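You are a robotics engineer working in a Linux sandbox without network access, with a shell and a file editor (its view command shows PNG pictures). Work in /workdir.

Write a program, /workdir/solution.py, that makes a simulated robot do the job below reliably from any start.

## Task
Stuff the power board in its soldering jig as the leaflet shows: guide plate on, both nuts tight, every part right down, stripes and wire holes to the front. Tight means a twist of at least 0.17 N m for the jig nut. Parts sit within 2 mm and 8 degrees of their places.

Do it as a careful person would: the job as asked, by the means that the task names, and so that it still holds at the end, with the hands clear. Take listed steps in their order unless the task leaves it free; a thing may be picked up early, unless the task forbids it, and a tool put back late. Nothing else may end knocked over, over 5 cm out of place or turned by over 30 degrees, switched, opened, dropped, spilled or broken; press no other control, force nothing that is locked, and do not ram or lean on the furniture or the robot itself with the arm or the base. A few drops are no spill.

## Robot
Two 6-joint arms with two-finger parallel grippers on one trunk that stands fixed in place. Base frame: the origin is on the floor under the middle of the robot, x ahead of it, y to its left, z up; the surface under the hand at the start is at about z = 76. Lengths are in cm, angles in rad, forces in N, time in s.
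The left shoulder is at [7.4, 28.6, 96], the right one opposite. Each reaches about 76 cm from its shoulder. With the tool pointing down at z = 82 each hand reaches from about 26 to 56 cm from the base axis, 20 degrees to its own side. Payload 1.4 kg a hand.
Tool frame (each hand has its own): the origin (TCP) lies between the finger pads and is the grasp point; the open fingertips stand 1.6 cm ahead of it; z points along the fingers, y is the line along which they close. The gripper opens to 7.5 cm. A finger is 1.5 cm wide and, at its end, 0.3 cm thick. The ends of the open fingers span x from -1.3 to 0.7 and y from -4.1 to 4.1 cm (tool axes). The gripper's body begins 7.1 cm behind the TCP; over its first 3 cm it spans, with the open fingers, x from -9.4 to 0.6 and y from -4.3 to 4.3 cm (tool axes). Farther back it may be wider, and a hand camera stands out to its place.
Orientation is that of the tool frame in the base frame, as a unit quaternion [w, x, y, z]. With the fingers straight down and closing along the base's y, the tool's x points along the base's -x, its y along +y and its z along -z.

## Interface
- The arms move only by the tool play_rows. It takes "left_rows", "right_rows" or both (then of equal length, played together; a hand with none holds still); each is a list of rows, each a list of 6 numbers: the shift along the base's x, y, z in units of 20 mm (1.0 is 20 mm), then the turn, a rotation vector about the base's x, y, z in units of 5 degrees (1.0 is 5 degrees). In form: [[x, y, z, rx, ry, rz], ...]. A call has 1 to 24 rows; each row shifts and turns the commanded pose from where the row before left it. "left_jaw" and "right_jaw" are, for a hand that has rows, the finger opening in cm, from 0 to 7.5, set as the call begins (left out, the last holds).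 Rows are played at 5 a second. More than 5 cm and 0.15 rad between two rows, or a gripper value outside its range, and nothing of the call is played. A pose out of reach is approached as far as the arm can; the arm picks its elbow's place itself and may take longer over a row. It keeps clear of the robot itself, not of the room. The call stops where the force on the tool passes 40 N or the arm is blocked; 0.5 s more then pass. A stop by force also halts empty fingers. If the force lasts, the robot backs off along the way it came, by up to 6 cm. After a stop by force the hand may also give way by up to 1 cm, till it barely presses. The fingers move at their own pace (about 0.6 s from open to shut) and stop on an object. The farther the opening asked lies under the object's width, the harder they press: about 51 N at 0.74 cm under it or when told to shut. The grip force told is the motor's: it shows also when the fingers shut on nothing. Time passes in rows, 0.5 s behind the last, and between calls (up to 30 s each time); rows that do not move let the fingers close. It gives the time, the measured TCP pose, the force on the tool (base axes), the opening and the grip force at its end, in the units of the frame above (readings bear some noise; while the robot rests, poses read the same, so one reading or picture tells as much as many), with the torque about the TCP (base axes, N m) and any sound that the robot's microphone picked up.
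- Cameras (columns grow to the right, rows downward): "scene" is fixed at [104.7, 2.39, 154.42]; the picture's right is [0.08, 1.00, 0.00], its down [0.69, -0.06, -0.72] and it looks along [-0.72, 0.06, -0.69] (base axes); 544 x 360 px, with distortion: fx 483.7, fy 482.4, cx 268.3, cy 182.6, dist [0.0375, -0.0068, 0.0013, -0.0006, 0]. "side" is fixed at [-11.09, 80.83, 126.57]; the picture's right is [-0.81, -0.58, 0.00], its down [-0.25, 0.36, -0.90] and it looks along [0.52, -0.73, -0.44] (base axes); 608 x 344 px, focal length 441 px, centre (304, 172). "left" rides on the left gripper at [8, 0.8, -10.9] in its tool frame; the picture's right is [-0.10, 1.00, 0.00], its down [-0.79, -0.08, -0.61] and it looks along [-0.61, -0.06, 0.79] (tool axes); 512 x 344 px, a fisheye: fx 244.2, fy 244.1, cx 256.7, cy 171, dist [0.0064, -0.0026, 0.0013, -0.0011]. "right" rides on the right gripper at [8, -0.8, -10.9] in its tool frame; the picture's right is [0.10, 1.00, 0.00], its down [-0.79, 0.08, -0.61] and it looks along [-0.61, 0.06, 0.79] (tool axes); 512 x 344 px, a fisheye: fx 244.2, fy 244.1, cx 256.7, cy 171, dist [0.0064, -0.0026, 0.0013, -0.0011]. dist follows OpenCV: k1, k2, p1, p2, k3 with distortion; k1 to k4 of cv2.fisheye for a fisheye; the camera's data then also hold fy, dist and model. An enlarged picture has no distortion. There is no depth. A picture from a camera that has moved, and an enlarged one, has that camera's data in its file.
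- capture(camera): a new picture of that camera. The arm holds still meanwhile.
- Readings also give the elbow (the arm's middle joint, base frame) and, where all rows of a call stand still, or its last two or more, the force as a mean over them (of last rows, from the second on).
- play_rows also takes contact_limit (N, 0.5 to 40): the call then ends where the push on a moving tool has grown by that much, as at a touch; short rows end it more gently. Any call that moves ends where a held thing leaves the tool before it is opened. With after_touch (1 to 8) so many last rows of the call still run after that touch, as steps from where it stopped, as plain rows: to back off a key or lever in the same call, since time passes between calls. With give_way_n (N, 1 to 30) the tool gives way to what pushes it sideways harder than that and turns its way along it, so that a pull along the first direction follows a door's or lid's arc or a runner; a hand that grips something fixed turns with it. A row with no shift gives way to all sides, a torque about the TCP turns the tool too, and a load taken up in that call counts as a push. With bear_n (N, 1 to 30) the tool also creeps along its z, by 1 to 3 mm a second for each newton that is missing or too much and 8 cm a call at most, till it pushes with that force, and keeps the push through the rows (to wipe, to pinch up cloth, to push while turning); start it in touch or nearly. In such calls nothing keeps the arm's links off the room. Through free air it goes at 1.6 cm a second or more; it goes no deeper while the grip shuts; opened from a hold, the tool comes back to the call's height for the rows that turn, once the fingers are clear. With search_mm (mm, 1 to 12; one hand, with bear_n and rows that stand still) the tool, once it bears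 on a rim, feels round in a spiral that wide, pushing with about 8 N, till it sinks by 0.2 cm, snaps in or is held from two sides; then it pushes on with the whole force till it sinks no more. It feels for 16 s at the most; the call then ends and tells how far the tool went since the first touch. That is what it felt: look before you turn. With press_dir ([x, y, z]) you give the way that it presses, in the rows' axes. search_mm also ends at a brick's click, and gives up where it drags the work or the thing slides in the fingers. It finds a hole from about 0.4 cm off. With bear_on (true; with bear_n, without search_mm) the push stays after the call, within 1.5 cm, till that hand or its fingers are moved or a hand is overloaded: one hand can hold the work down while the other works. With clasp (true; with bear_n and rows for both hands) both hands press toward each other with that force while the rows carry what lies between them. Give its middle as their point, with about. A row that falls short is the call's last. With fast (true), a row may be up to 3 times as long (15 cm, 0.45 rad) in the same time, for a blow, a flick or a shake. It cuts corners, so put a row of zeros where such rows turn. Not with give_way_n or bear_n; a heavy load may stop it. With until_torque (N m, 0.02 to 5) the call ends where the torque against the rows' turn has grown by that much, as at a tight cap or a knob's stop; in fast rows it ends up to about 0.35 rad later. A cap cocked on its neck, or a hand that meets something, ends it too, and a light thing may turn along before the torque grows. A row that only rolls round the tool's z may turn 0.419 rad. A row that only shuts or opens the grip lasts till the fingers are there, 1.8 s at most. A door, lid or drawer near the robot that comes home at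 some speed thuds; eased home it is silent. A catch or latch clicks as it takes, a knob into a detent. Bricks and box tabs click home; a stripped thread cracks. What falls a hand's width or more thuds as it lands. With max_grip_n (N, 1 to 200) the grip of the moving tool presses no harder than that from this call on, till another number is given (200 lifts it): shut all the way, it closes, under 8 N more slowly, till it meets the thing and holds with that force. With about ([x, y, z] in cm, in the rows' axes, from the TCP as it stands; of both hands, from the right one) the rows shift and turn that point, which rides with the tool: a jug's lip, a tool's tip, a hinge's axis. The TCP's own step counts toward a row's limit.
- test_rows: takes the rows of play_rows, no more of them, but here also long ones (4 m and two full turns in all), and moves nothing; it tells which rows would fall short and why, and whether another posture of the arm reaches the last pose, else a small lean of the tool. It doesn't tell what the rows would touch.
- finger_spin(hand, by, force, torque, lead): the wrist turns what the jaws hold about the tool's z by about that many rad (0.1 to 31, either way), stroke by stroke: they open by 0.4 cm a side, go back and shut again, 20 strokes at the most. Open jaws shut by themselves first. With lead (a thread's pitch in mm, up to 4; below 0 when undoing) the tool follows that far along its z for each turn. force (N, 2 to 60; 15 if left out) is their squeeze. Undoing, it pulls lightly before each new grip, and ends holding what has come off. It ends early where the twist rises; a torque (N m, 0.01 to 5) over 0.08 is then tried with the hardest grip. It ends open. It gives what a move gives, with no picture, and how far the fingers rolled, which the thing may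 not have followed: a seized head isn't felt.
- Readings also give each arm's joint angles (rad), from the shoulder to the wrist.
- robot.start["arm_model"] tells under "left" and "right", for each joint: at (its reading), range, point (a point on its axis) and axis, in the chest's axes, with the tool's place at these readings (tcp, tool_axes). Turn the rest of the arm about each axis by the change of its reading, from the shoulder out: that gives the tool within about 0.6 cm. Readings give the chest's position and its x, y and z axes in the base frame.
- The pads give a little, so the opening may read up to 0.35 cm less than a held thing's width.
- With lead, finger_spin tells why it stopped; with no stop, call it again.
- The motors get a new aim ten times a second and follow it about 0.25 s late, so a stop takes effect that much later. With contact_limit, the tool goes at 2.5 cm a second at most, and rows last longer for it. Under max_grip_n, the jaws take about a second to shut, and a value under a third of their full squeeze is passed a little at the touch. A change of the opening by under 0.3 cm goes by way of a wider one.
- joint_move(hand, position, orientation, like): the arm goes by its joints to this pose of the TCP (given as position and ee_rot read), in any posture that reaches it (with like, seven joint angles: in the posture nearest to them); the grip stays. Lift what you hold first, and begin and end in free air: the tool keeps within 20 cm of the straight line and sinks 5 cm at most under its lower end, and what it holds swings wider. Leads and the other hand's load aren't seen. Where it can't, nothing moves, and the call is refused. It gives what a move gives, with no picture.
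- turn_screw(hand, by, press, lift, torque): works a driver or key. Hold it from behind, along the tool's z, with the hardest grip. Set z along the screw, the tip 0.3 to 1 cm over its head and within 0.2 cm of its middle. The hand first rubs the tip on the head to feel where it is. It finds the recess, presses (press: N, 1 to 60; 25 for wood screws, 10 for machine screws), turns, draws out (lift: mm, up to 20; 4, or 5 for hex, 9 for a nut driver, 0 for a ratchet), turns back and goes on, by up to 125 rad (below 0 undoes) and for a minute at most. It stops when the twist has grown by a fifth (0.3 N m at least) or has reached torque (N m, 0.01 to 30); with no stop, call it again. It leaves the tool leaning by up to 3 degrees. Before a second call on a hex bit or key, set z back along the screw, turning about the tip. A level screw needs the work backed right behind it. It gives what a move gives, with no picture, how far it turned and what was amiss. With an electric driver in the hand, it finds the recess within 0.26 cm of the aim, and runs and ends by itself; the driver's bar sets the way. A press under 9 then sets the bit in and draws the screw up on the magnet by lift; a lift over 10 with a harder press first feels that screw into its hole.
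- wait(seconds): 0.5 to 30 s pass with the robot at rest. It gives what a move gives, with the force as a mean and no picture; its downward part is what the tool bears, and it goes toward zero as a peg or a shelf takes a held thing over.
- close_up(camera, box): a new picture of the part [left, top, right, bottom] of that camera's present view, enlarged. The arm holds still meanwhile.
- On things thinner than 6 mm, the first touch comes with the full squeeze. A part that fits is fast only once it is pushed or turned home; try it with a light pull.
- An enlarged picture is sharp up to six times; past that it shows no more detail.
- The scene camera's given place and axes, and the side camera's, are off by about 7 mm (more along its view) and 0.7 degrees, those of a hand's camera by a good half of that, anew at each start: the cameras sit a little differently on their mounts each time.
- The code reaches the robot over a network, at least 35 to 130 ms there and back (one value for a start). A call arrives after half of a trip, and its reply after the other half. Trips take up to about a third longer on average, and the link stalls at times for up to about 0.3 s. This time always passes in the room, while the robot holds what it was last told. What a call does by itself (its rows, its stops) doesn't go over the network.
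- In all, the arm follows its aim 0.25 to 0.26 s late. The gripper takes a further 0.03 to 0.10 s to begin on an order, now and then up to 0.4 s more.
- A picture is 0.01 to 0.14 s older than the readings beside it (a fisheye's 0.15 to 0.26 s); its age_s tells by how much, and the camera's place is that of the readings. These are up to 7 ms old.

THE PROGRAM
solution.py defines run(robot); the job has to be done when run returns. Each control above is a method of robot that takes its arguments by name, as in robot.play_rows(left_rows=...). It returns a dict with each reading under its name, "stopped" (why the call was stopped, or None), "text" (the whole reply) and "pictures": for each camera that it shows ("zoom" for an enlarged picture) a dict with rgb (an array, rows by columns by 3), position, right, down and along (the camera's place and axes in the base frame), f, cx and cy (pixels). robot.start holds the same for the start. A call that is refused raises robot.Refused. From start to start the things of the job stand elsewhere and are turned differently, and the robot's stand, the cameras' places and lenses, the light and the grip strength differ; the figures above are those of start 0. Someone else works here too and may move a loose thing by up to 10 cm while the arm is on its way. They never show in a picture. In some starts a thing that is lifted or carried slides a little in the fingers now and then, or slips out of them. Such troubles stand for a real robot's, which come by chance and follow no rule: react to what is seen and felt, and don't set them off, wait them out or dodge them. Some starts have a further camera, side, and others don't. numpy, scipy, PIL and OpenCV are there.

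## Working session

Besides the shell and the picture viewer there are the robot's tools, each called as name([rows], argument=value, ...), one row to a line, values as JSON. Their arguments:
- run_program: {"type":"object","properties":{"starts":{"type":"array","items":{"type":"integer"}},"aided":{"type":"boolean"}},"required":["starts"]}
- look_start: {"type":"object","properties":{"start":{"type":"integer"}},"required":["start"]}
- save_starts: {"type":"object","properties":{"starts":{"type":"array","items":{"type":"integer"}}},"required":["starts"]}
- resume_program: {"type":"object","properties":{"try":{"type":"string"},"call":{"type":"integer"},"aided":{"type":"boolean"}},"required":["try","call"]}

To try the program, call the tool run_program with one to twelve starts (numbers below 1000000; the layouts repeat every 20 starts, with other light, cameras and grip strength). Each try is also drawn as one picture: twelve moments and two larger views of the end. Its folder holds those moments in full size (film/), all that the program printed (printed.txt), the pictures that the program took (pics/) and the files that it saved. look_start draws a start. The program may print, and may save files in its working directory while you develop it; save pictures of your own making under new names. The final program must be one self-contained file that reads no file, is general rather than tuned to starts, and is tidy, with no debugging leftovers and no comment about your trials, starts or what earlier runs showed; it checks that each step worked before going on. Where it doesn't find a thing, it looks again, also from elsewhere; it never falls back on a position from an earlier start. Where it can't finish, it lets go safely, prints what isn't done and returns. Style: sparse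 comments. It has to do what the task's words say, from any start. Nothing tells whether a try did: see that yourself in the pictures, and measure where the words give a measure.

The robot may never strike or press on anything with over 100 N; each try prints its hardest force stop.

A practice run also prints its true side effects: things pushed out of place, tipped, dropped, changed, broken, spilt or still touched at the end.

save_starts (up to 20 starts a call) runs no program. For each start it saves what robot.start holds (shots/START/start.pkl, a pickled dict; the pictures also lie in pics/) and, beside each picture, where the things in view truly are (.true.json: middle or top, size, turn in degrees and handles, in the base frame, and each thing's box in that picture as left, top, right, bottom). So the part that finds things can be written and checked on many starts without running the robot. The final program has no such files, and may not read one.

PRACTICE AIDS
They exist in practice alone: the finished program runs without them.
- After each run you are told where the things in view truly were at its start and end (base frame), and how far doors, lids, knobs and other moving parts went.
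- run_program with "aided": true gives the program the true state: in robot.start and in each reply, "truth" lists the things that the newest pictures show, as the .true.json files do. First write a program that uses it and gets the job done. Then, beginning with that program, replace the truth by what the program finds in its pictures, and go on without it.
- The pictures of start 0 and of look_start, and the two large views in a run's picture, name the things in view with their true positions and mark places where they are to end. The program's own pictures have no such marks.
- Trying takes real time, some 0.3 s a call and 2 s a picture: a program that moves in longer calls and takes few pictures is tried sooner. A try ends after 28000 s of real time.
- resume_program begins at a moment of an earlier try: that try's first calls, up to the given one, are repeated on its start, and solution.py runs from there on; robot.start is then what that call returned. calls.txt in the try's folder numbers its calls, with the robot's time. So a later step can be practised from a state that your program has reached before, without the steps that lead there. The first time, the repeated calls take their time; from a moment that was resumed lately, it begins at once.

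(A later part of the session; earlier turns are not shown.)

```bash
cd /workdir && ls && wc -l src/*.py harness.py mock.py build.py && cat build.py && cat harness.py
```

```text
B009.pkl
D009.pkl
J009.pkl
R009.pkl
T_board.pkl
T_boardB.pkl
T_jig.pkl
T_plate.pkl
T_plateB.pkl
a1.py
a10.py
a11.py
a12.py
a13.py
a14.py
a15.py
a16.py
a17.py
a2.py
a3.py
a4.py
a5.py
a6.py
a7.py
a8.py
a9.py
an1.py
an2.py
an3.py
an4.py
b1.py
b2.py
b3.py
b4.py
b5.py
b6.py
build.py
c1.py
c2.py
c3.py
c4.py
c5.py
c6.py
c7.py
c8.py
cl.py
corr.pkl
crop.py
d1.py
d2.py
d3.py
d4.py
dev.py
e1.py
e10.py
e11.py
e12.py
e2.py
e3.py
e4.py
e5.py
e6.py
e7.py
e8.py
e9.py
err3.pkl
f1.py
f2.py
f3.py
f4.py
f5.py
f6.py
fing.pkl
g1.py
g2.py
h1.py
h2.py
h3.py
harness.py
ins.py
jigviews.pkl
kin.py
m1.py
m2.py
m3.py
m4.py
m5.py
m6.py
mock.py
mont.py
ov.py
pics
plot.py
r1.py
raw.py
reach.py
reach2.py
reg.pkl
runs
s1.py
s2.py
shots
solution.py
src
src_v1
src_v2
src_v3
src_v4
src_v5
src_v6
start0
tr.py
v
vis0.py
x1.py
x2.py
x3.py
  141 src/a_geom.py
  342 src/a_look.py
  126 src/b_view.py
  351 src/c_arm.py
  585 src/d_job.py
   81 harness.py
   60 mock.py
    5 build.py
 1691 total
import sys,glob
src=''.join(open(f).read() for f in sorted(glob.glob('/workdir/src/*.py')))
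if len(sys.argv)>1:
    src+=open('/workdir/harness.py').read()+'\n'+open(sys.argv[1]).read()
compile(src,'s','exec'); open('/workdir/solution.py','w').write(src)


import pickle, time, traceback, sys
np.set_printoptions(linewidth=200, suppress=True, precision=2)
class Dev:
    calls = 0; views = []; moves = []; clock = 0; n = 0; t0 = time.time(); infos = {}
def say(*a): print('[%d %.0fs]' % (Dev.calls, Dev.clock), *a, file=open('log.txt', 'a'))
def tell(*a): say(*a); print('[%d %.0fs]' % (Dev.calls, Dev.clock), *a)
def note(arm, word, home, corner):
    say(word, apply(inv(home) @ arm.tool @ arm.local, corner) - corner, arm.held_off(home), 'F', np.array(arm.reply[arm.side + '_ft_force']))
class Spy:
    def __init__(s, r): s._r = r; s.start = r.start; s.Refused = r.Refused
    def __getattr__(s, k):
        f = getattr(s._r, k)
        def g(**kw):
            r = f(**kw); Dev.calls += 1; Dev.clock = r.get('clock', Dev.clock)
            if 'truth' in r: Dev.truth = r['truth']
            if r.get('stopped') or k not in ('play_rows', 'close_up', 'capture') or 'bear_n' in kw or 'sound' in r['text'] or 'heard' in r['text']:
                say('CALL', k, {a: b for a, b in kw.items() if 'rows' not in a}, [l for l in r['text'].split('\n') if not l.startswith(('left_', 'right_', 'chest', 'clock', 'left j', 'right j'))])
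            return r
        return g
def flush():
    for v in Dev.views:
        im = v.rgb.copy()
        im[v.hidden > 0] = im[v.hidden > 0] * 0.8
        for T, e, share in v.marks:
            for u in v.project(T, e[:, :3]):
                if np.abs(u).max() < 3000: cv2.circle(im, (int(u[0] * 16), int(u[1] * 16)), 10, (255, 0, 255) if share > 0.6 else (255, 0, 0), -1, cv2.LINE_AA, 4)
        cv2.putText(im, '%d %s' % (v.call, ' '.join('%.2f' % m[2] for m in v.marks)), (4, 14), 0, 0.45, (255, 255, 0), 1)
        cv2.imwrite('o%04d.jpg' % v.call, im[:, :, ::-1])
        ok, png = cv2.imencode('.png', v.rgb)
        pickle.dump(dict(png=png, f=v.f, c=v.centre, world=v.world, marks=[(m[0], m[2]) for m in v.marks], **v.info), open('d%04d.pkl' % v.call, 'wb'))
    Dev.views = []
_look, _fit, _play = Arm.look, View.fit, Arm.play
def look(s, *a, **k):
    flush()
    v = _look(s, *a, **k); v.call = Dev.calls; v.marks = []
    job = Dev.job
    v.info = dict(side=s.side, eye=s.eye, tool=s.tool, opening=s.opening, grey=s.grey, q=s.q, load=s.load and s.load.name, local=s.local,
                  plate=job.plate.place, jig=job.jig.place, blocks=list(job.plate.blocks))
    Dev.views.append(v); return v
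def fit(s, T, model, spread, reaches=(6, 3, 1.5), *a, **k):
    T, share = _fit(s, T, model, spread, reaches, *a, **k)
    if reaches[-1] < 3 and reaches != (4, 2.5, 1.5, 1.5) and hasattr(s, 'marks'): s.marks.append((T, model(inv(T)[:3, 3]) if callable(model) else model, share))
    return T, share
def play(s, commands, *a, **k):
    q, c, b = s.q, s.command, s.band
    r = _play(s, commands, *a, **k)
    Dev.moves.append((Dev.calls, s.side, q, c, np.array(commands), s.q, b, k.get('free', True), s.tool, s.reply.get(s.side + '_ft_force') + s.reply[s.side + '_wrist_torque'] + s.reply[s.side + '_position'] + s.reply[s.side + '_joint angles'], sys._getframe(1).f_code.co_name))
    return r
Arm.look, View.fit, Arm.play = look, fit, play
def show(T): return np.r_[T[:3, 3], np.degrees(rotvec(T[:3, :3]))]
def trace(cls, name, fmt):
    f = getattr(cls, name)
    def g(s, *a, **k):
        n = Dev.calls; r = f(s, *a, **k); say(name, fmt(s, a, k, r, Dev.calls - n)); return r
    setattr(cls, name, g)
trace(Arm, 'settle', lambda s, a, k, r, n: (bool(s.near(*a[:3], k.get('arc', False))), n, s.miss(a[0], a[2], k.get('arc', False))[0]))
trace(Arm, 'go', lambda s, a, k, r, n: (s.side, a[-1][:3, 3], 'miss', s.miss(a[-1], (0, 0, 0))[0]))
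trace(Arm, 'grip', lambda s, a, k, r, n: (a, s.opening, s.squeeze))
trace(Arm, 'held_off', lambda s, a, k, r, n: r)
trace(Job, 'sight_small', lambda s, a, k, r, n: (a[1].name, gap(s.plate.place, a[1].place) * [1, 1, 1, 57, 57, 57]))
trace(Job, 'sight_large', lambda s, a, k, r, n: (a[1].name, gap(s.jig.place, a[1].place) * [1, 1, 1, 57, 57, 57]))
trace(Job, 'take_stock', lambda s, a, k, r, n: n and [(p.name[:5], gap(s.plate.place, p.place)[:3]) for p in s.loose])
_observe, _check = Arm.observe, Job.check_load
def observe(s, view, *a, **k):
    T = s.tool; r = _observe(s, view, *a, **k); say('observe', s.side, -s.miss(T, (0, 0, 0))[0], view.points); return r
def check(s, arm, view):
    L = arm.local; _check(s, arm, view); say('load', arm.load.name, 'NOT SEEN' if L is arm.local else gap(L, arm.local) * [1, 1, 1, 57, 57, 57], '%.2f' % view.marks[-1][2], view.points)
Arm.observe, Job.check_load = observe, check
def run(robot):
    robot = Spy(robot)
    Dev.job = job = Job(robot)
    Dev.robot = robot
    try:
        script(job)
    except Exception:
        traceback.print_exc(file=sys.stdout)
    flush()
    pickle.dump(Dev.moves, open('moves.pkl', 'wb'))
    tell('END wall %.0f' % (time.time() - Dev.t0))
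```

```bash
cd /workdir && cat src/d_job.py
```

```text
BENCH = 78.0
FAIR = np.array([0.12, 0.12, 0.2, 1.0, 1.0, 1.0])
LEANS = range(12, 52, 3)
STATIONS = [(44, 10, 90.5), (44, 18, 92), (44, 26, 90.5), (38, 13, 90), (37, 27, 91), (44, 35, 91), (50, 20, 91),
            (40, 3, 91), (31, 18, 91), (50, 28, 90)]
# For each attempt at a window: the aim's shift to the back, a round part's turn, and whether to change the leading corner.
ATTEMPTS = [(-0.1, 0, False), (-0.1, 0, False), (0.05, 3, False), (-0.25, -3, False), (-0.1, 0, True), (0.2, -3, False),
            (-0.4, 3, False), (-0.1, 0, False)]
# The wrist's reading in N m that shows a nut to be tight. Friction makes up at most 0.2 of it.
TIGHT = 0.4


def tipped(home, corner, inward, height, rise):
    """A thing over its place, with one bottom corner low and drawn inward, and the far sides risen."""
    shift = np.r_[-np.sign(corner[:2]) * inward, height]
    slope = rise / (2 * corner[:2])
    return home @ pose(corner + shift, rot([-slope[1], slope[0], 0])) @ pose(-corner)


def shake(T, across, down):
    """Steps that push a thing down and to all sides in turn."""
    return [(T, (across * x, across * y, -down), 2) for x, y in ((1, 0), (0, 1), (-1, 0), (0, -1), (1, 0), (0, 0))]


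def turned(axis, height, yaw):
    return raised(axis, height) @ pose(R=rz(yaw))


def within(values, limits):
    return bool((np.abs(values) < limits).all())


class Job:
    def __init__(self, robot):
        self.arms = self.left, self.right = Arm(robot, "left"), Arm(robot, "right")
        self.jig, self.board, self.plate = Jig(), Board(), Plate()
        self.datum, self.clear = self.jig, BENCH + 6
        self.wanted = {NUT.name: len(STUDS), **{name: len(windows) for name, windows in WINDOWS.items()}}
        self.loose, self.missed, self.nutted = [], [], set()

    # Getting about

    def aloft(self, arm, T):
        """A pose of the tool, raised till the hand and its load clear everything on the bench."""
        return raised(T, max(0, self.clear + (arm.load.hang if arm.load else 2) - T[2, 3]))

    def move(self, arm, goal, step, **options):
        for _ in range(2):
            way = [goal] if apart(goal, arm.tool) < 2 else [self.aloft(arm, arm.tool), self.aloft(arm, goal), goal]
            if arm.go(*way, step=step if len(way) > 1 else 1.2, **options):
                return
        raise Trouble("the %s arm's way is blocked" % arm.side)

    def parked(self, arm):
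        return arm.way * arm.tool[1, 3] > 41 and arm.tool[0, 3] < 30

    def park(self, arm):
        if not self.parked(arm):
            self.move(arm, pose((26, arm.way * 44, 95), DOWN), 4.5)

    def travel(self, arm, goal, **options):
        self.park(self.right if arm is self.left else self.left)
        self.move(arm, goal, 3.0, **options)

    def lookout(self, arm, x, y, z, yaw=0.0, jaw=7.5):
        """Brings the hand over a place, leaning out as far as its reach needs."""
        for lean in range(0, 46, 3):
            T = pose((x, y, z), rz(yaw) @ ry(-lean) @ DOWN)
            if arm.reaches(T):
                return self.travel(arm, self.aloft(arm, T), jaw=None if arm.load else jaw)

    # Finding things

    def learn(self, arm):
        for x, y, jaw in ((38, 18, 4.5), (40, 10, 3.0), (36, 26, 5.0), (42, 18, 3.5)):
            self.lookout(arm, x, arm.way * y, 94, jaw=jaw)
            if arm.learn_camera():
                return
        raise Trouble("can't make out the %s hand's fingers" % arm.side)

    def level_by(self, arm, view, seen):
        """Corrects the arm's tilt by a thing that lies level, and gives that thing's place."""
        if seen is None or tilt_of(inv(view.world) @ seen) > 10:
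            return None
        arm.observe(view, seen, levelled(inv(view.world) @ seen), (9, 9, 9, 0.001, 0.001, 1))
        return levelled(inv(view.world) @ seen)

    def search(self, thing, yaws=np.arange(0, 360, 4)):
        arm = self.left
        stations = [(38, 18), (38, 36), (38, 2), (30, 26), (30, 8), (42, 48), (44, 26)]
        for x, y in sorted(stations, key=lambda s: norm(arm.tool[:2, 3] - s)):
            self.lookout(arm, x, y, 94)
            view = arm.look()
            seen = thing.seek(view, np.array([x + 5, y, BENCH]), 24, yaws)
            if seen is not None and tilt_of(inv(view.world) @ seen) < 12:
                thing.place = levelled(inv(view.world) @ seen)
                return
        raise Trouble("can't find the " + thing.name)

    def anchor(self, arm, view, slack=0.6, seek=True):
        """Corrects the arm's pose by the jig, or by the guide plate once that is on."""
        T = self.datum.place
        seen = self.datum.match(view, view.world @ T, slack, slack < 0.7) if slack < 2 else None
        if seen is None and seek:
            seen = self.datum.seek(view, T[:3, 3], 2 * slack + 1, yaw_of(T) + np.arange(-12, 13, 3))
        if seen is None or not seek and view.points < 100:
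            return False
        place = levelled(inv(view.world) @ seen)
        if arm.calibrated and slack > 2 and apart(place, T) > 1.5:
            self.datum.place = raised(place, T[2, 3] - place[2, 3])
            raise Trouble("the jig has moved")
        arm.observe(view, seen, T)
        return True

    def calibrate(self, arm, looks=4):
        """Looks at the jig from several sides."""
        done = 0
        for x, y, z, yaw in ((-7, 6, 11, 0), (-6, -3, 9, 0), (-2, 9, 8, -30), (-9, 1, 8, 20), (-3, 4, 13, 0), (-8, 9, 14, 0)):
            self.lookout(arm, *self.datum.place[:3, 3] + (x, arm.way * y, z), arm.way * yaw)
            view = arm.look()
            if arm.load:
                arm.load.hide(view, arm.eye @ arm.local)
            done += self.anchor(arm, view, (5, 1.5, 0.8)[min(done, 2)])
            if done == looks:
                break
        if done < looks / 2:
            raise Trouble("lost sight of the jig")
        arm.calibrated = True

    def hide_nearer(self, view, T):
        """Leaves out of a view the things that stand nearer to the camera than a place."""
        eye = inv(view.world)[:3, 3]
        limit = norm(T[:2, 3] - eye[:2]) - 1
        for piece in self.loose:
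            if norm(piece.place[:2, 3] - eye[:2]) < limit:
                piece.hide(view, view.world @ piece.place)
        for x, y, w, h, top in self.plate.blocks if self.datum is self.plate else ():
            if norm(apply(self.plate.place, (x, y, 0))[:2] - eye[:2]) < limit:
                view.hide(view.world @ self.plate.place, np.vstack([corners(x, y, w, h, 0), corners(x, y, w, h, top)]), 2)

    def spot(self, view, kind, x, y, radius):
        """The places near a point where a view shows a loose small thing of a kind."""
        plate, places = self.plate.place, []
        for T in view.scan(kind, np.array([x, y, plate[2, 3] + kind.rests]), radius, yaw_of(plate) + kind.yaws)[:8]:
            seen = kind.match(view, view.world @ T, 0.4)
            if seen is not None and not inside(*gap(plate, inv(view.world) @ seen)[:2], 0, 0, 30, 17):
                places.append(levelled(inv(view.world) @ seen))
        return places

    def pieces(self, kind, among=None):
        return [piece for piece in (self.loose if among is None else among) if piece.name == kind.name]

    def doubts(self, piece):
        return sum(apart(piece.place, other.place) < 1.5 for other in self.pieces(piece, self.missed))

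    def take_stock(self, kind):
        """Looks over the bench till it knows of enough loose things of a kind, and notes the others on its way."""
        missed = self.pieces(kind, self.missed)
        likely = missed[-1].place[:2, 3] if missed else apply(self.plate.place, kind.likely)[:2]
        stations = [(arm, (x, arm.way * y, z)) for arm in self.arms for x, y, z in STATIONS]
        for looked, (arm, station) in enumerate(sorted(stations, key=lambda s: norm(likely - s[1][:2]))):
            if sum(looked > 3 or not self.doubts(piece) for piece in self.pieces(kind)) >= self.wanted[kind.name]:
                return
            self.lookout(arm, *station)
            view = arm.look()
            self.anchor(arm, view, seek=False)
            for other in [NUT] + PARTS:
                for T in self.spot(view, other, *station[:2], 15) if self.wanted[other.name] else ():
                    if all(apart(T, piece.place) > 1.5 for piece in self.pieces(other)):
                        self.loose.append(other.at(T))
        if not self.pieces(kind):
            raise Trouble("can't find a " + kind.name)

    def sight_large(self, arm, thing, box=Arm.MIDDLE, leeway=1.5):
        view, before = arm.look(box), thing.place
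        seen = thing.match(view, view.world @ before, 0.8)
        if seen is None:
            seen = thing.seek(view, before[:3, 3], 14, np.arange(0, 360, 4))
        thing.place = self.level_by(arm, view, seen)
        if thing.place is None or norm(gap(before, thing.place)[:3]) > leeway:
            raise Trouble("the %s isn't where it was" % thing.name)

    def sight_small(self, arm, piece):
        view = arm.look(Arm.MIDDLE)
        self.anchor(arm, view, seek=False)
        self.hide_nearer(view, piece.place)
        seen = piece.match(view, view.world @ piece.place, 0.5)
        return self.spot(view, piece, *piece.place[:2, 3], 1.5)[:1] if seen is None else [levelled(inv(view.world) @ seen)]

    def locate(self, arm, piece, grasp):
        """Looks at a small thing from over it till two looks agree."""
        places = []
        for height in (3.0, 1.6, 2.4, 3.8, 2.0):
            self.travel(arm, raised(piece.place, height) @ grasp, jaw=piece.length + 3)
            for place in self.sight_small(arm, piece):
                piece.place = place if not places else piece.place
                if any(within(offset(other, place), (0.3, 0.35, 0.3, 1, 1, 5)) for other in places):
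                    piece.place = place
                    return
                places.append(place)
            if height < 3 and not places:
                break
        self.missed.append(piece)
        raise Trouble("a %s isn't where it was" % piece.name)

    # Handling

    def close_on(self, arm, thing, grasp):
        """Goes down round a thing, grips it and lifts it."""
        small, goal, wide = isinstance(thing, Block), thing.place @ grasp, arm.opening
        arm.go(goal, step=0.6)
        arm.settle(goal, FAIR, PAD)
        if not arm.near(goal, 3.5 * FAIR, PAD):
            raise Trouble("the hand didn't get round the " + thing.name)
        local = inv(arm.tool) @ thing.place
        arm.grip(0)
        if not -0.45 < arm.opening - thing.length < (0.15 if small else 0.3):
            arm.grip(wide)
            raise Trouble("the fingers missed the " + thing.name)
        if small:
            # The pads centre a small thing, and turn it till its ends lie flat on them.
            skew = np.cross(local[:3, 0], grasp[0, :3])
            skew -= thing.round_ * (skew @ local[:3, 2]) * local[:3, 2]
            local = pose(local[:3, 3] * (1, 0, 1), rot(skew) @ local[:3, :3])
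        arm.load, arm.local, arm.span = thing, local, arm.opening
        arm.go(self.aloft(arm, arm.tool), step=1.5)
        if small:
            self.check_load(arm, arm.look(Arm.NEAR), True)

    def pick_large(self, arm, thing):
        if thing.place is None:
            self.search(thing)
        for height in (5.0, 2.2):
            self.travel(arm, raised(thing.place, height) @ thing.grasp, jaw=thing.length + 2)
            self.sight_large(arm, thing)
        self.close_on(arm, thing, thing.grasp)

    def pick_small(self, arm, piece, lean):
        self.loose.remove(piece)
        self.locate(arm, piece, piece.pinch(lean))
        self.close_on(arm, piece, piece.pinch(lean))

    def check_load(self, arm, view, aloft):
        if isinstance(arm.load, Block):
            self.hide_nearer(view, arm.tool @ arm.local)
        seen = arm.load.match_held(view, arm.eye @ arm.local, apply(inv(arm.local), PAD) if aloft else None)
        if seen is not None:
            arm.local = inv(arm.eye) @ seen
        arm.load.hide(view, arm.eye @ arm.local)

    def glance(self, arm, aloft=False):
        """Looks how the load sits in the hand, and where the hand is over the jig."""
        view = arm.look(Arm.MIDDLE if isinstance(arm.load, Block) else Arm.WIDE)
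        self.check_load(arm, view, aloft)
        return self.anchor(arm, view)

    def line_up(self, arm, landing, height, tolerance, point=(0, 0, 0)):
        """Brings the held thing to where a dip by this height lands a point of it within these cm and degrees."""
        above = self.aloft(arm, landing @ inv(arm.local))
        self.travel(arm, above)
        if not self.glance(arm, True):
            self.calibrate(arm, 1)
            self.travel(arm, above)
        for attempt in range(4):
            goal, spot = arm.over(landing @ inv(arm.local), height), apply(arm.local, point)
            if attempt == 0:
                arm.go(goal, step=0.8)
            elif arm.near(goal, 1.4 * np.array(tolerance), spot, arc=True):
                return
            arm.settle(goal, np.array(tolerance), spot, arc=True)
            self.glance(arm)

    def lift(self, arm, height):
        arm.go(raised(arm.tool, height), step=0.8)

    def let_go(self, arm, play, height):
        arm.load = None
        arm.go(arm.tool, free=False, rest=0)
        arm.grip(arm.opening + play)
        self.lift(arm, height)

    def put_back(self):
        for arm in self.arms:
            if arm.load:
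                thing, T = arm.load, arm.load.place
                self.travel(arm, self.aloft(arm, T @ inv(arm.local)))
                arm.go(raised(T, 0.8) @ inv(arm.local), step=1.2)
                arm.bear([(T, (0, 0, 0), 3), (T, (0, 0, -2.5), 3)])
                self.let_go(arm, 2.0, 3)

    def persist(self, step, *args):
        """Tries a step again where it goes wrong."""
        for left in range(5, -1, -1):
            try:
                self.put_back()
                return step(*args)
            except Trouble as trouble:
                if not left:
                    raise
                print("Trying again:", trouble)

    def withdraw(self):
        self.put_back()
        for arm in self.arms:
            self.park(arm)

    # The board and the guide plate

    def survey(self):
        self.learn(self.right)
        self.learn(self.left)
        self.search(self.jig, np.arange(-150, -29, 4))
        self.lookout(self.left, *self.jig.place[:2, 3] - (7, 0), 92)
        self.sight_large(self.left, self.jig, Arm.WIDE, 8)
        self.clear = self.jig.place[2, 3] + 4.2
        self.calibrate(self.left)

    def seat_board(self):
        arm, corner, home = self.left, np.array([-10, -6.5, -0.16]), raised(self.jig.place, -0.4)
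        self.pick_large(arm, self.board)
        for _ in range(3):
            self.line_up(arm, tipped(home, corner, 0.22, 0.5, 0.65), 0.6, (0.1, 0.1, 0.25, 0.5, 0.8, 0.4))
            arm.dip(1.3)
            arm.bear([(tipped(home, corner, 0.1, -0.05, 0.65), (0, 0, -2), 2), (tipped(home, corner, 0, 0, 0.5), (-3, -3, -2), 4),
                      (home, (-3, -3, -4), 5), (home, (0, 0, -5), 3)])
            self.glance(arm)
            if within(arm.held_off(home), (0.25, 0.25, 0.15, 0.6, 0.45, 0.8)):
                return self.let_go(arm, 2.0, 5)
            self.lift(arm, 1.5)
        raise Trouble("the board won't go down into the jig")

    def fit_plate(self):
        arm, plate, home = self.left, self.plate, raised(self.jig.place, 0.33)
        self.pick_large(arm, plate)
        for _ in range(4):
            self.line_up(arm, raised(home, 2.0), 1.0, (0.06, 0.06, 0.25, 0.4, 0.8, 0.25))
            arm.dip(1.9)
            if arm.held_off(home)[2] > 1.2:
                arm.bear(shake(raised(home, 1.4), 1.5, 1.5))
            for _ in range(3):
                if 0.2 < arm.held_off(home)[2] < 1.5:
                    arm.bear([(raised(home, max(0, arm.held_off(home)[2] - 1.2)), (0, 0, 0), 3)] + shake(home, 2, 3))
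            self.glance(arm)
            if within(arm.held_off(home), (0.25, 0.25, 0.3, 1.0, 0.8, 1.0)):
                break
            arm.go(raised(arm.tool, 3 - arm.held_off(home)[2]), step=0.6)
        else:
            raise Trouble("the guide plate won't go down over the studs")
        self.let_go(arm, 2.0, 5)
        plate.place = home
        self.sight_large(arm, plate)
        plate.blocks.append((*SINK, 2.6 + BOARD_TOP))
        self.datum = plate

    # The nuts

    def turning_room(self, axis):
        """The arm, lean and range of yaws that make the longest stroke about a stud."""
        best = (0,)
        for arm, lean in itertools.product(self.arms, (10, 18, 25)):
            def fits(yaw):
                return all(arm.reaches(turned(axis, z, yaw) @ NUT.pinch(lean), 0.94) for z in (1.2, 3.0))

            ends = [list(itertools.takewhile(fits, range(0, end, step))) for end, step in ((96, 5), (-130, -5))]
            if ends[0] and ends[0][-1] - ends[1][-1] - 2 * lean > best[0]:
                best = (ends[0][-1] - ends[1][-1] - 2 * lean, arm, lean, ends[0][-1], ends[1][-1])
        if best[0] <= 0:
            raise Trouble("a stud is out of reach")
        return best[1:]

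    def start_nut(self, axis, arm, lean, first, last):
        """Sets a nut on a stud and turns it till a light pull doesn't lift it."""
        self.take_stock(NUT)
        self.pick_small(arm, min(self.pieces(NUT), key=lambda piece: (self.doubts(piece), apart(piece.place, axis))), lean)
        start = min(first - 10, last + 120)
        for _ in range(6):
            self.line_up(arm, turned(axis, 2.6, start), 0.6, (0.05, 0.05, 0.25, 1.0, 1.0, 4.0))
            arm.dip(1.4)
            arm.bear(shake(turned(axis, 2.1, start), 1.5, 3))
            arm.bear([(turned(axis, 2.1, yaw), (0, 0, -3), 1) for yaw in np.linspace(start, last, 12)])
            arm.bear([(turned(axis, 2.1, last), (0, 0, 4), 4)])
            if within(arm.held_off(turned(axis, 2.0, last))[:3], (0.45, 0.45, 0.35)):
                arm.bear([(turned(axis, 2.1, last), (0, 0, 0), 3)])
                arm.load = None
                return
            arm.go(turned(axis, 3.3, last) @ inv(arm.local), step=0.6)
        raise Trouble("the nut won't start on its stud")

    def regrip(self, axis, height, arm, lean, first):
        """Opens the hand and swings it back round a nut. Gives the nut's height, or None if it isn't seen."""
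        grasp = NUT.pinch(lean)
        arm.grip(NUT.length + 2, rows=2)
        now = yaw_of(inv(axis) @ arm.tool @ inv(grasp))
        swing = [(turned(axis, height + 0.5, yaw), (0, 0, 0), 1) for yaw in np.linspace(now, first, int(abs(first - now) / 22) + 2)]
        arm.bear(swing + [(turned(axis, height, first), (0, 0, 0), 2)], local=inv(grasp), free=True, fast=True)
        view = arm.look(Arm.MIDDLE)
        self.anchor(arm, view)
        seen = NUT.fit(view, view.world @ raised(axis, height), (0.03, 0.03, 0.3, 0.002, 0.002, 0.002))
        seen = None if seen is None else gap(axis, inv(view.world) @ seen)[2]
        arm.settle(turned(axis, (seen or height) - 0.05, first) @ grasp, np.array([0.2, 0.2, 0.15, 2, 2, 4]), PAD, tries=3)
        return seen

    def twist(self, arm, axis, angle, step, pause=0, **options):
        """Turns the hand clockwise about a stud, and gives how far it went."""
        before, local = arm.tool, inv(arm.tool) @ axis
        yaws = np.r_[[0] * pause, np.linspace(0, -angle, int(angle / step) + 2)]
        arm.bear([(turned(axis, 0, yaw), (0, 0, 0), 1) for yaw in yaws], local=local, **options)
        return (90 - yaw_of(arm.tool @ inv(before))) % 360 - 90

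    def firm_stroke(self, arm, axis, angle):
        """Turns a nut with a firm grip, and tells whether it has stood a twist that makes it tight."""
        arm.grip(NUT.length - 0.65)
        for _ in range(8):
            if angle < 8 or arm.squeeze < 10:
                break
            angle -= self.twist(arm, axis, min(angle, 85), 5, 3, until_torque=0.25)
            if arm.reply["stopped"] and arm.squeeze > 10:
                angle -= self.twist(arm, axis, 3.5, 1.5, rest=2)
            if arm.torque > TIGHT and arm.squeeze > 10:
                return True
        return False

    def tighten(self, stud, axis, arm, lean, first, last):
        """Runs a nut down with a light grip and tightens it with a firm one."""
        height, unseen, tight = 2.0, 0, False
        if apart(arm.tool, axis) > 2 or arm.tool[2, 3] > axis[2, 3] + 4:
            self.travel(arm, turned(axis, 4.0, first) @ NUT.pinch(lean), jaw=NUT.length + 2)
        for _ in range(45):
            seen = self.regrip(axis, height, arm, lean, first)
            height, unseen = seen or height, unseen + 1 if seen is None else 0
            if unseen == 4:
                self.nutted.discard(stud)
                break
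            if height - (first - last) / 3600 > TIGHT_NUT_TOP + 0.06 and seen:
                arm.grip(NUT.length - 0.3, rows=2)
                self.twist(arm, axis, first - last, 16, fast=True)
            elif self.firm_stroke(arm, axis, first - last) and height < TIGHT_NUT_TOP + 0.15:
                tight = True
                break
        self.let_go(arm, 2.0, 3)
        if not tight:
            raise Trouble("a nut won't go tight")

    def fit_nut(self, stud):
        for arm in self.arms:
            if not arm.calibrated:
                self.calibrate(arm)
        axis = self.plate.place @ pose((*stud, 0))
        room = self.turning_room(axis)
        if stud not in self.nutted:
            self.wanted[NUT.name] = len(STUDS) - len(self.nutted)
            self.start_nut(axis, *room)
            self.nutted.add(stud)
            self.wanted[NUT.name] -= 1
        self.tighten(stud, axis, *room)

    # The parts

    def home(self, kind, window):
        return self.plate.place @ pose((*window, BOARD_TOP + kind.height))

    def least_lean(self, arm, kind, *places):
        for lean in LEANS:
            grasps, stretch = [T @ kind.pinch(lean) for T in places], 0.962 if lean < 39 else 0.978
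            if all(arm.reaches(T, stretch) and arm.reaches(raised(T, self.clear + kind.hang - T[2, 3])) for T in grasps):
                return lean
        return np.inf

    def best_way(self, kind, home):
        """The lean, the arm and the piece that take a loose part to its place with the least stretching."""
        ways = [(self.least_lean(arm, kind, piece.place, home), arm, piece) for arm in self.arms for piece in self.pieces(kind)]
        way = min(ways, key=lambda way: way[0] + 0.25 * self.least_lean(way[1], kind, home) + 20 * self.doubts(way[2]))
        if np.isinf(way[0]):
            raise Trouble("no arm reaches both a %s and its window" % kind.name)
        return way

    def lower_in(self, arm, aim, other_corner):
        """Lowers the tipped part into its window, draws its lowest corner into the window's corner and rights it.
        Tells whether it felt the part go right down."""
        part = arm.load
        half = np.array([part.length, part.width]) * (0.354 if part.round_ else 0.5)
        rise = min(0.3, 0.36 * half.min())
        # The front corner leads, unless tipping forward would take the camera down to the plate's level.
        front = tipped(aim, np.r_[-arm.way * half[0], -half[1], -part.height], 0, 1.5, rise) @ inv(arm.local) @ inv(arm.eye)
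        low = front[2, 3] < self.plate.place[2, 3] + 1.8
        toward = np.array([-arm.way, 1 if low != other_corner else -1])
        corner = np.r_[toward * half, -part.height]

        def step(T, rows, *push):
            return T, np.multiply(push or 0, (*toward, -1)), rows

        def at(inward, height):
            return tipped(aim, corner, inward, height, rise)

        def level():
            return arm.held_off(aim, corner)[2]

        self.line_up(arm, at(0, 1.1), 0.45, (0.12, 0.12, 0.25, 1.5, 1.5, 0.6), corner)
        for _ in range(3):
            if level() > 1.25:
                arm.dip(level() - 1.08, free=True)
        arm.creep([step(at(0.22, min(0.8, level() - 0.1)), 2), step(at(0.22, 0.55 - rise), 2)], corner)
        for down in (1, 2):
            if level() > 0.85 - rise:
                arm.creep([step(at(0.22, 0.55 - rise), 3, 0, 0, down)], corner)
        if level() > 0.85:
            return False
        z = min(level(), 0.85 - rise) - 0.1
        arm.creep([step(at((-0.1, 0.22), z), 3, 2.5, 0, 0.7), step(at(-0.1, z - 0.05), 3, 0.8, 2.5, 0.7),
                   step(at((-0.2, -0.1), z - 0.07), 2, 2.5, 1.2, 0.7)], corner)
        arm.bear([step(at(0, z), 1, 2, 2, 1.5), step(raised(aim, 0.35), 5, 1.5, 1.5, 2)], corner)
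        arm.creep([step(raised(aim, -0.1), 3, 1, 1, 4), step(raised(aim, -0.2), 2, 0, 0, 5)], corner)
        if 0.1 < level() < 0.4:
            self.glance(arm)
        return within(arm.held_off(aim, corner)[:3], (0.45, 0.5, 0.6)) and level() < 0.2

    def insert(self, arm, kind, window):
        for attempt, (shift, turn, other_corner) in enumerate(ATTEMPTS):
            try:
                if attempt:
                    self.lift(arm, 1.5)
                if self.lower_in(arm, self.home(kind, window) @ pose((0, shift, 0.1), rz(turn * kind.round_)), other_corner):
                    return True
            except Trouble as trouble:
                over_window = arm.load or apart(arm.tool, self.home(kind, window)) < 3
                if isinstance(trouble, Slip) and over_window and arm.tool[2, 3] < self.clear + 1:
                    return False
                if isinstance(trouble, Slip) or attempt == len(ATTEMPTS) - 1:
                    raise
        return False

    def seen_down(self, arm, kind, home):
        """Whether a part is seen right down in its place and facing the front."""
        for attempt in range(2):
            if attempt:
                self.lift(arm, 2.5)
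            view = arm.look(Arm.MIDDLE)
            self.anchor(arm, view)
            self.hide_nearer(view, home)
            seen = kind.fit(view, view.world @ home, (0.15, 0.15, 0.4, 0.002, 0.002, kind.yaw_spread), 1.0)
            if seen is not None and within(offset(home, inv(view.world) @ seen), (0.25, 0.35, 0.25, 9, 9, 7)):
                return True
        return False

    def fit_part(self, kind, window):
        self.take_stock(kind)
        lean, arm, piece = self.best_way(kind, self.home(kind, window))
        self.pick_small(arm, piece, lean)
        felt = 0
        for attempt in range(4):
            if attempt:
                piece.place = raised(self.home(kind, window), 0.3)
                self.travel(arm, raised(piece.place, 1.6) @ piece.pinch(lean), jaw=kind.length + 1.2)
                self.close_on(arm, piece, piece.pinch(lean))
            felt += self.insert(arm, kind, window)
            self.let_go(arm, 0.8, 2.5)
            if self.seen_down(arm, kind, self.home(kind, window)) or felt == 3:
                self.plate.blocks.append((*window, kind.length, kind.width, BOARD_TOP + kind.height))
                self.wanted[kind.name] -= 1
                return
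        raise Defeat("a %s won't go right down in its window" % kind.name)

    def steps(self):
        return ([("finding the jig", self.survey), ("board", self.seat_board), ("guide plate", self.fit_plate)]
                + [("nut", self.fit_nut, stud) for stud in STUDS]
                + [(kind.name, self.fit_part, kind, window) for kind in PARTS for window in WINDOWS[kind.name]])


def run(robot):
    job = Job(robot)
    steps = job.steps()
    failures = (Trouble, Defeat, robot.Refused, np.linalg.LinAlgError)
    try:
        while steps:
            job.persist(*steps[0][1:])
            steps.pop(0)
    except failures as failure:
        print("Stopped:", failure)
    try:
        job.withdraw()
    except failures as failure:
        print("The hands may not be clear:", failure)
    print("Not done: " + ", ".join(step[0] for step in steps) if steps else "The board is stuffed.")
```

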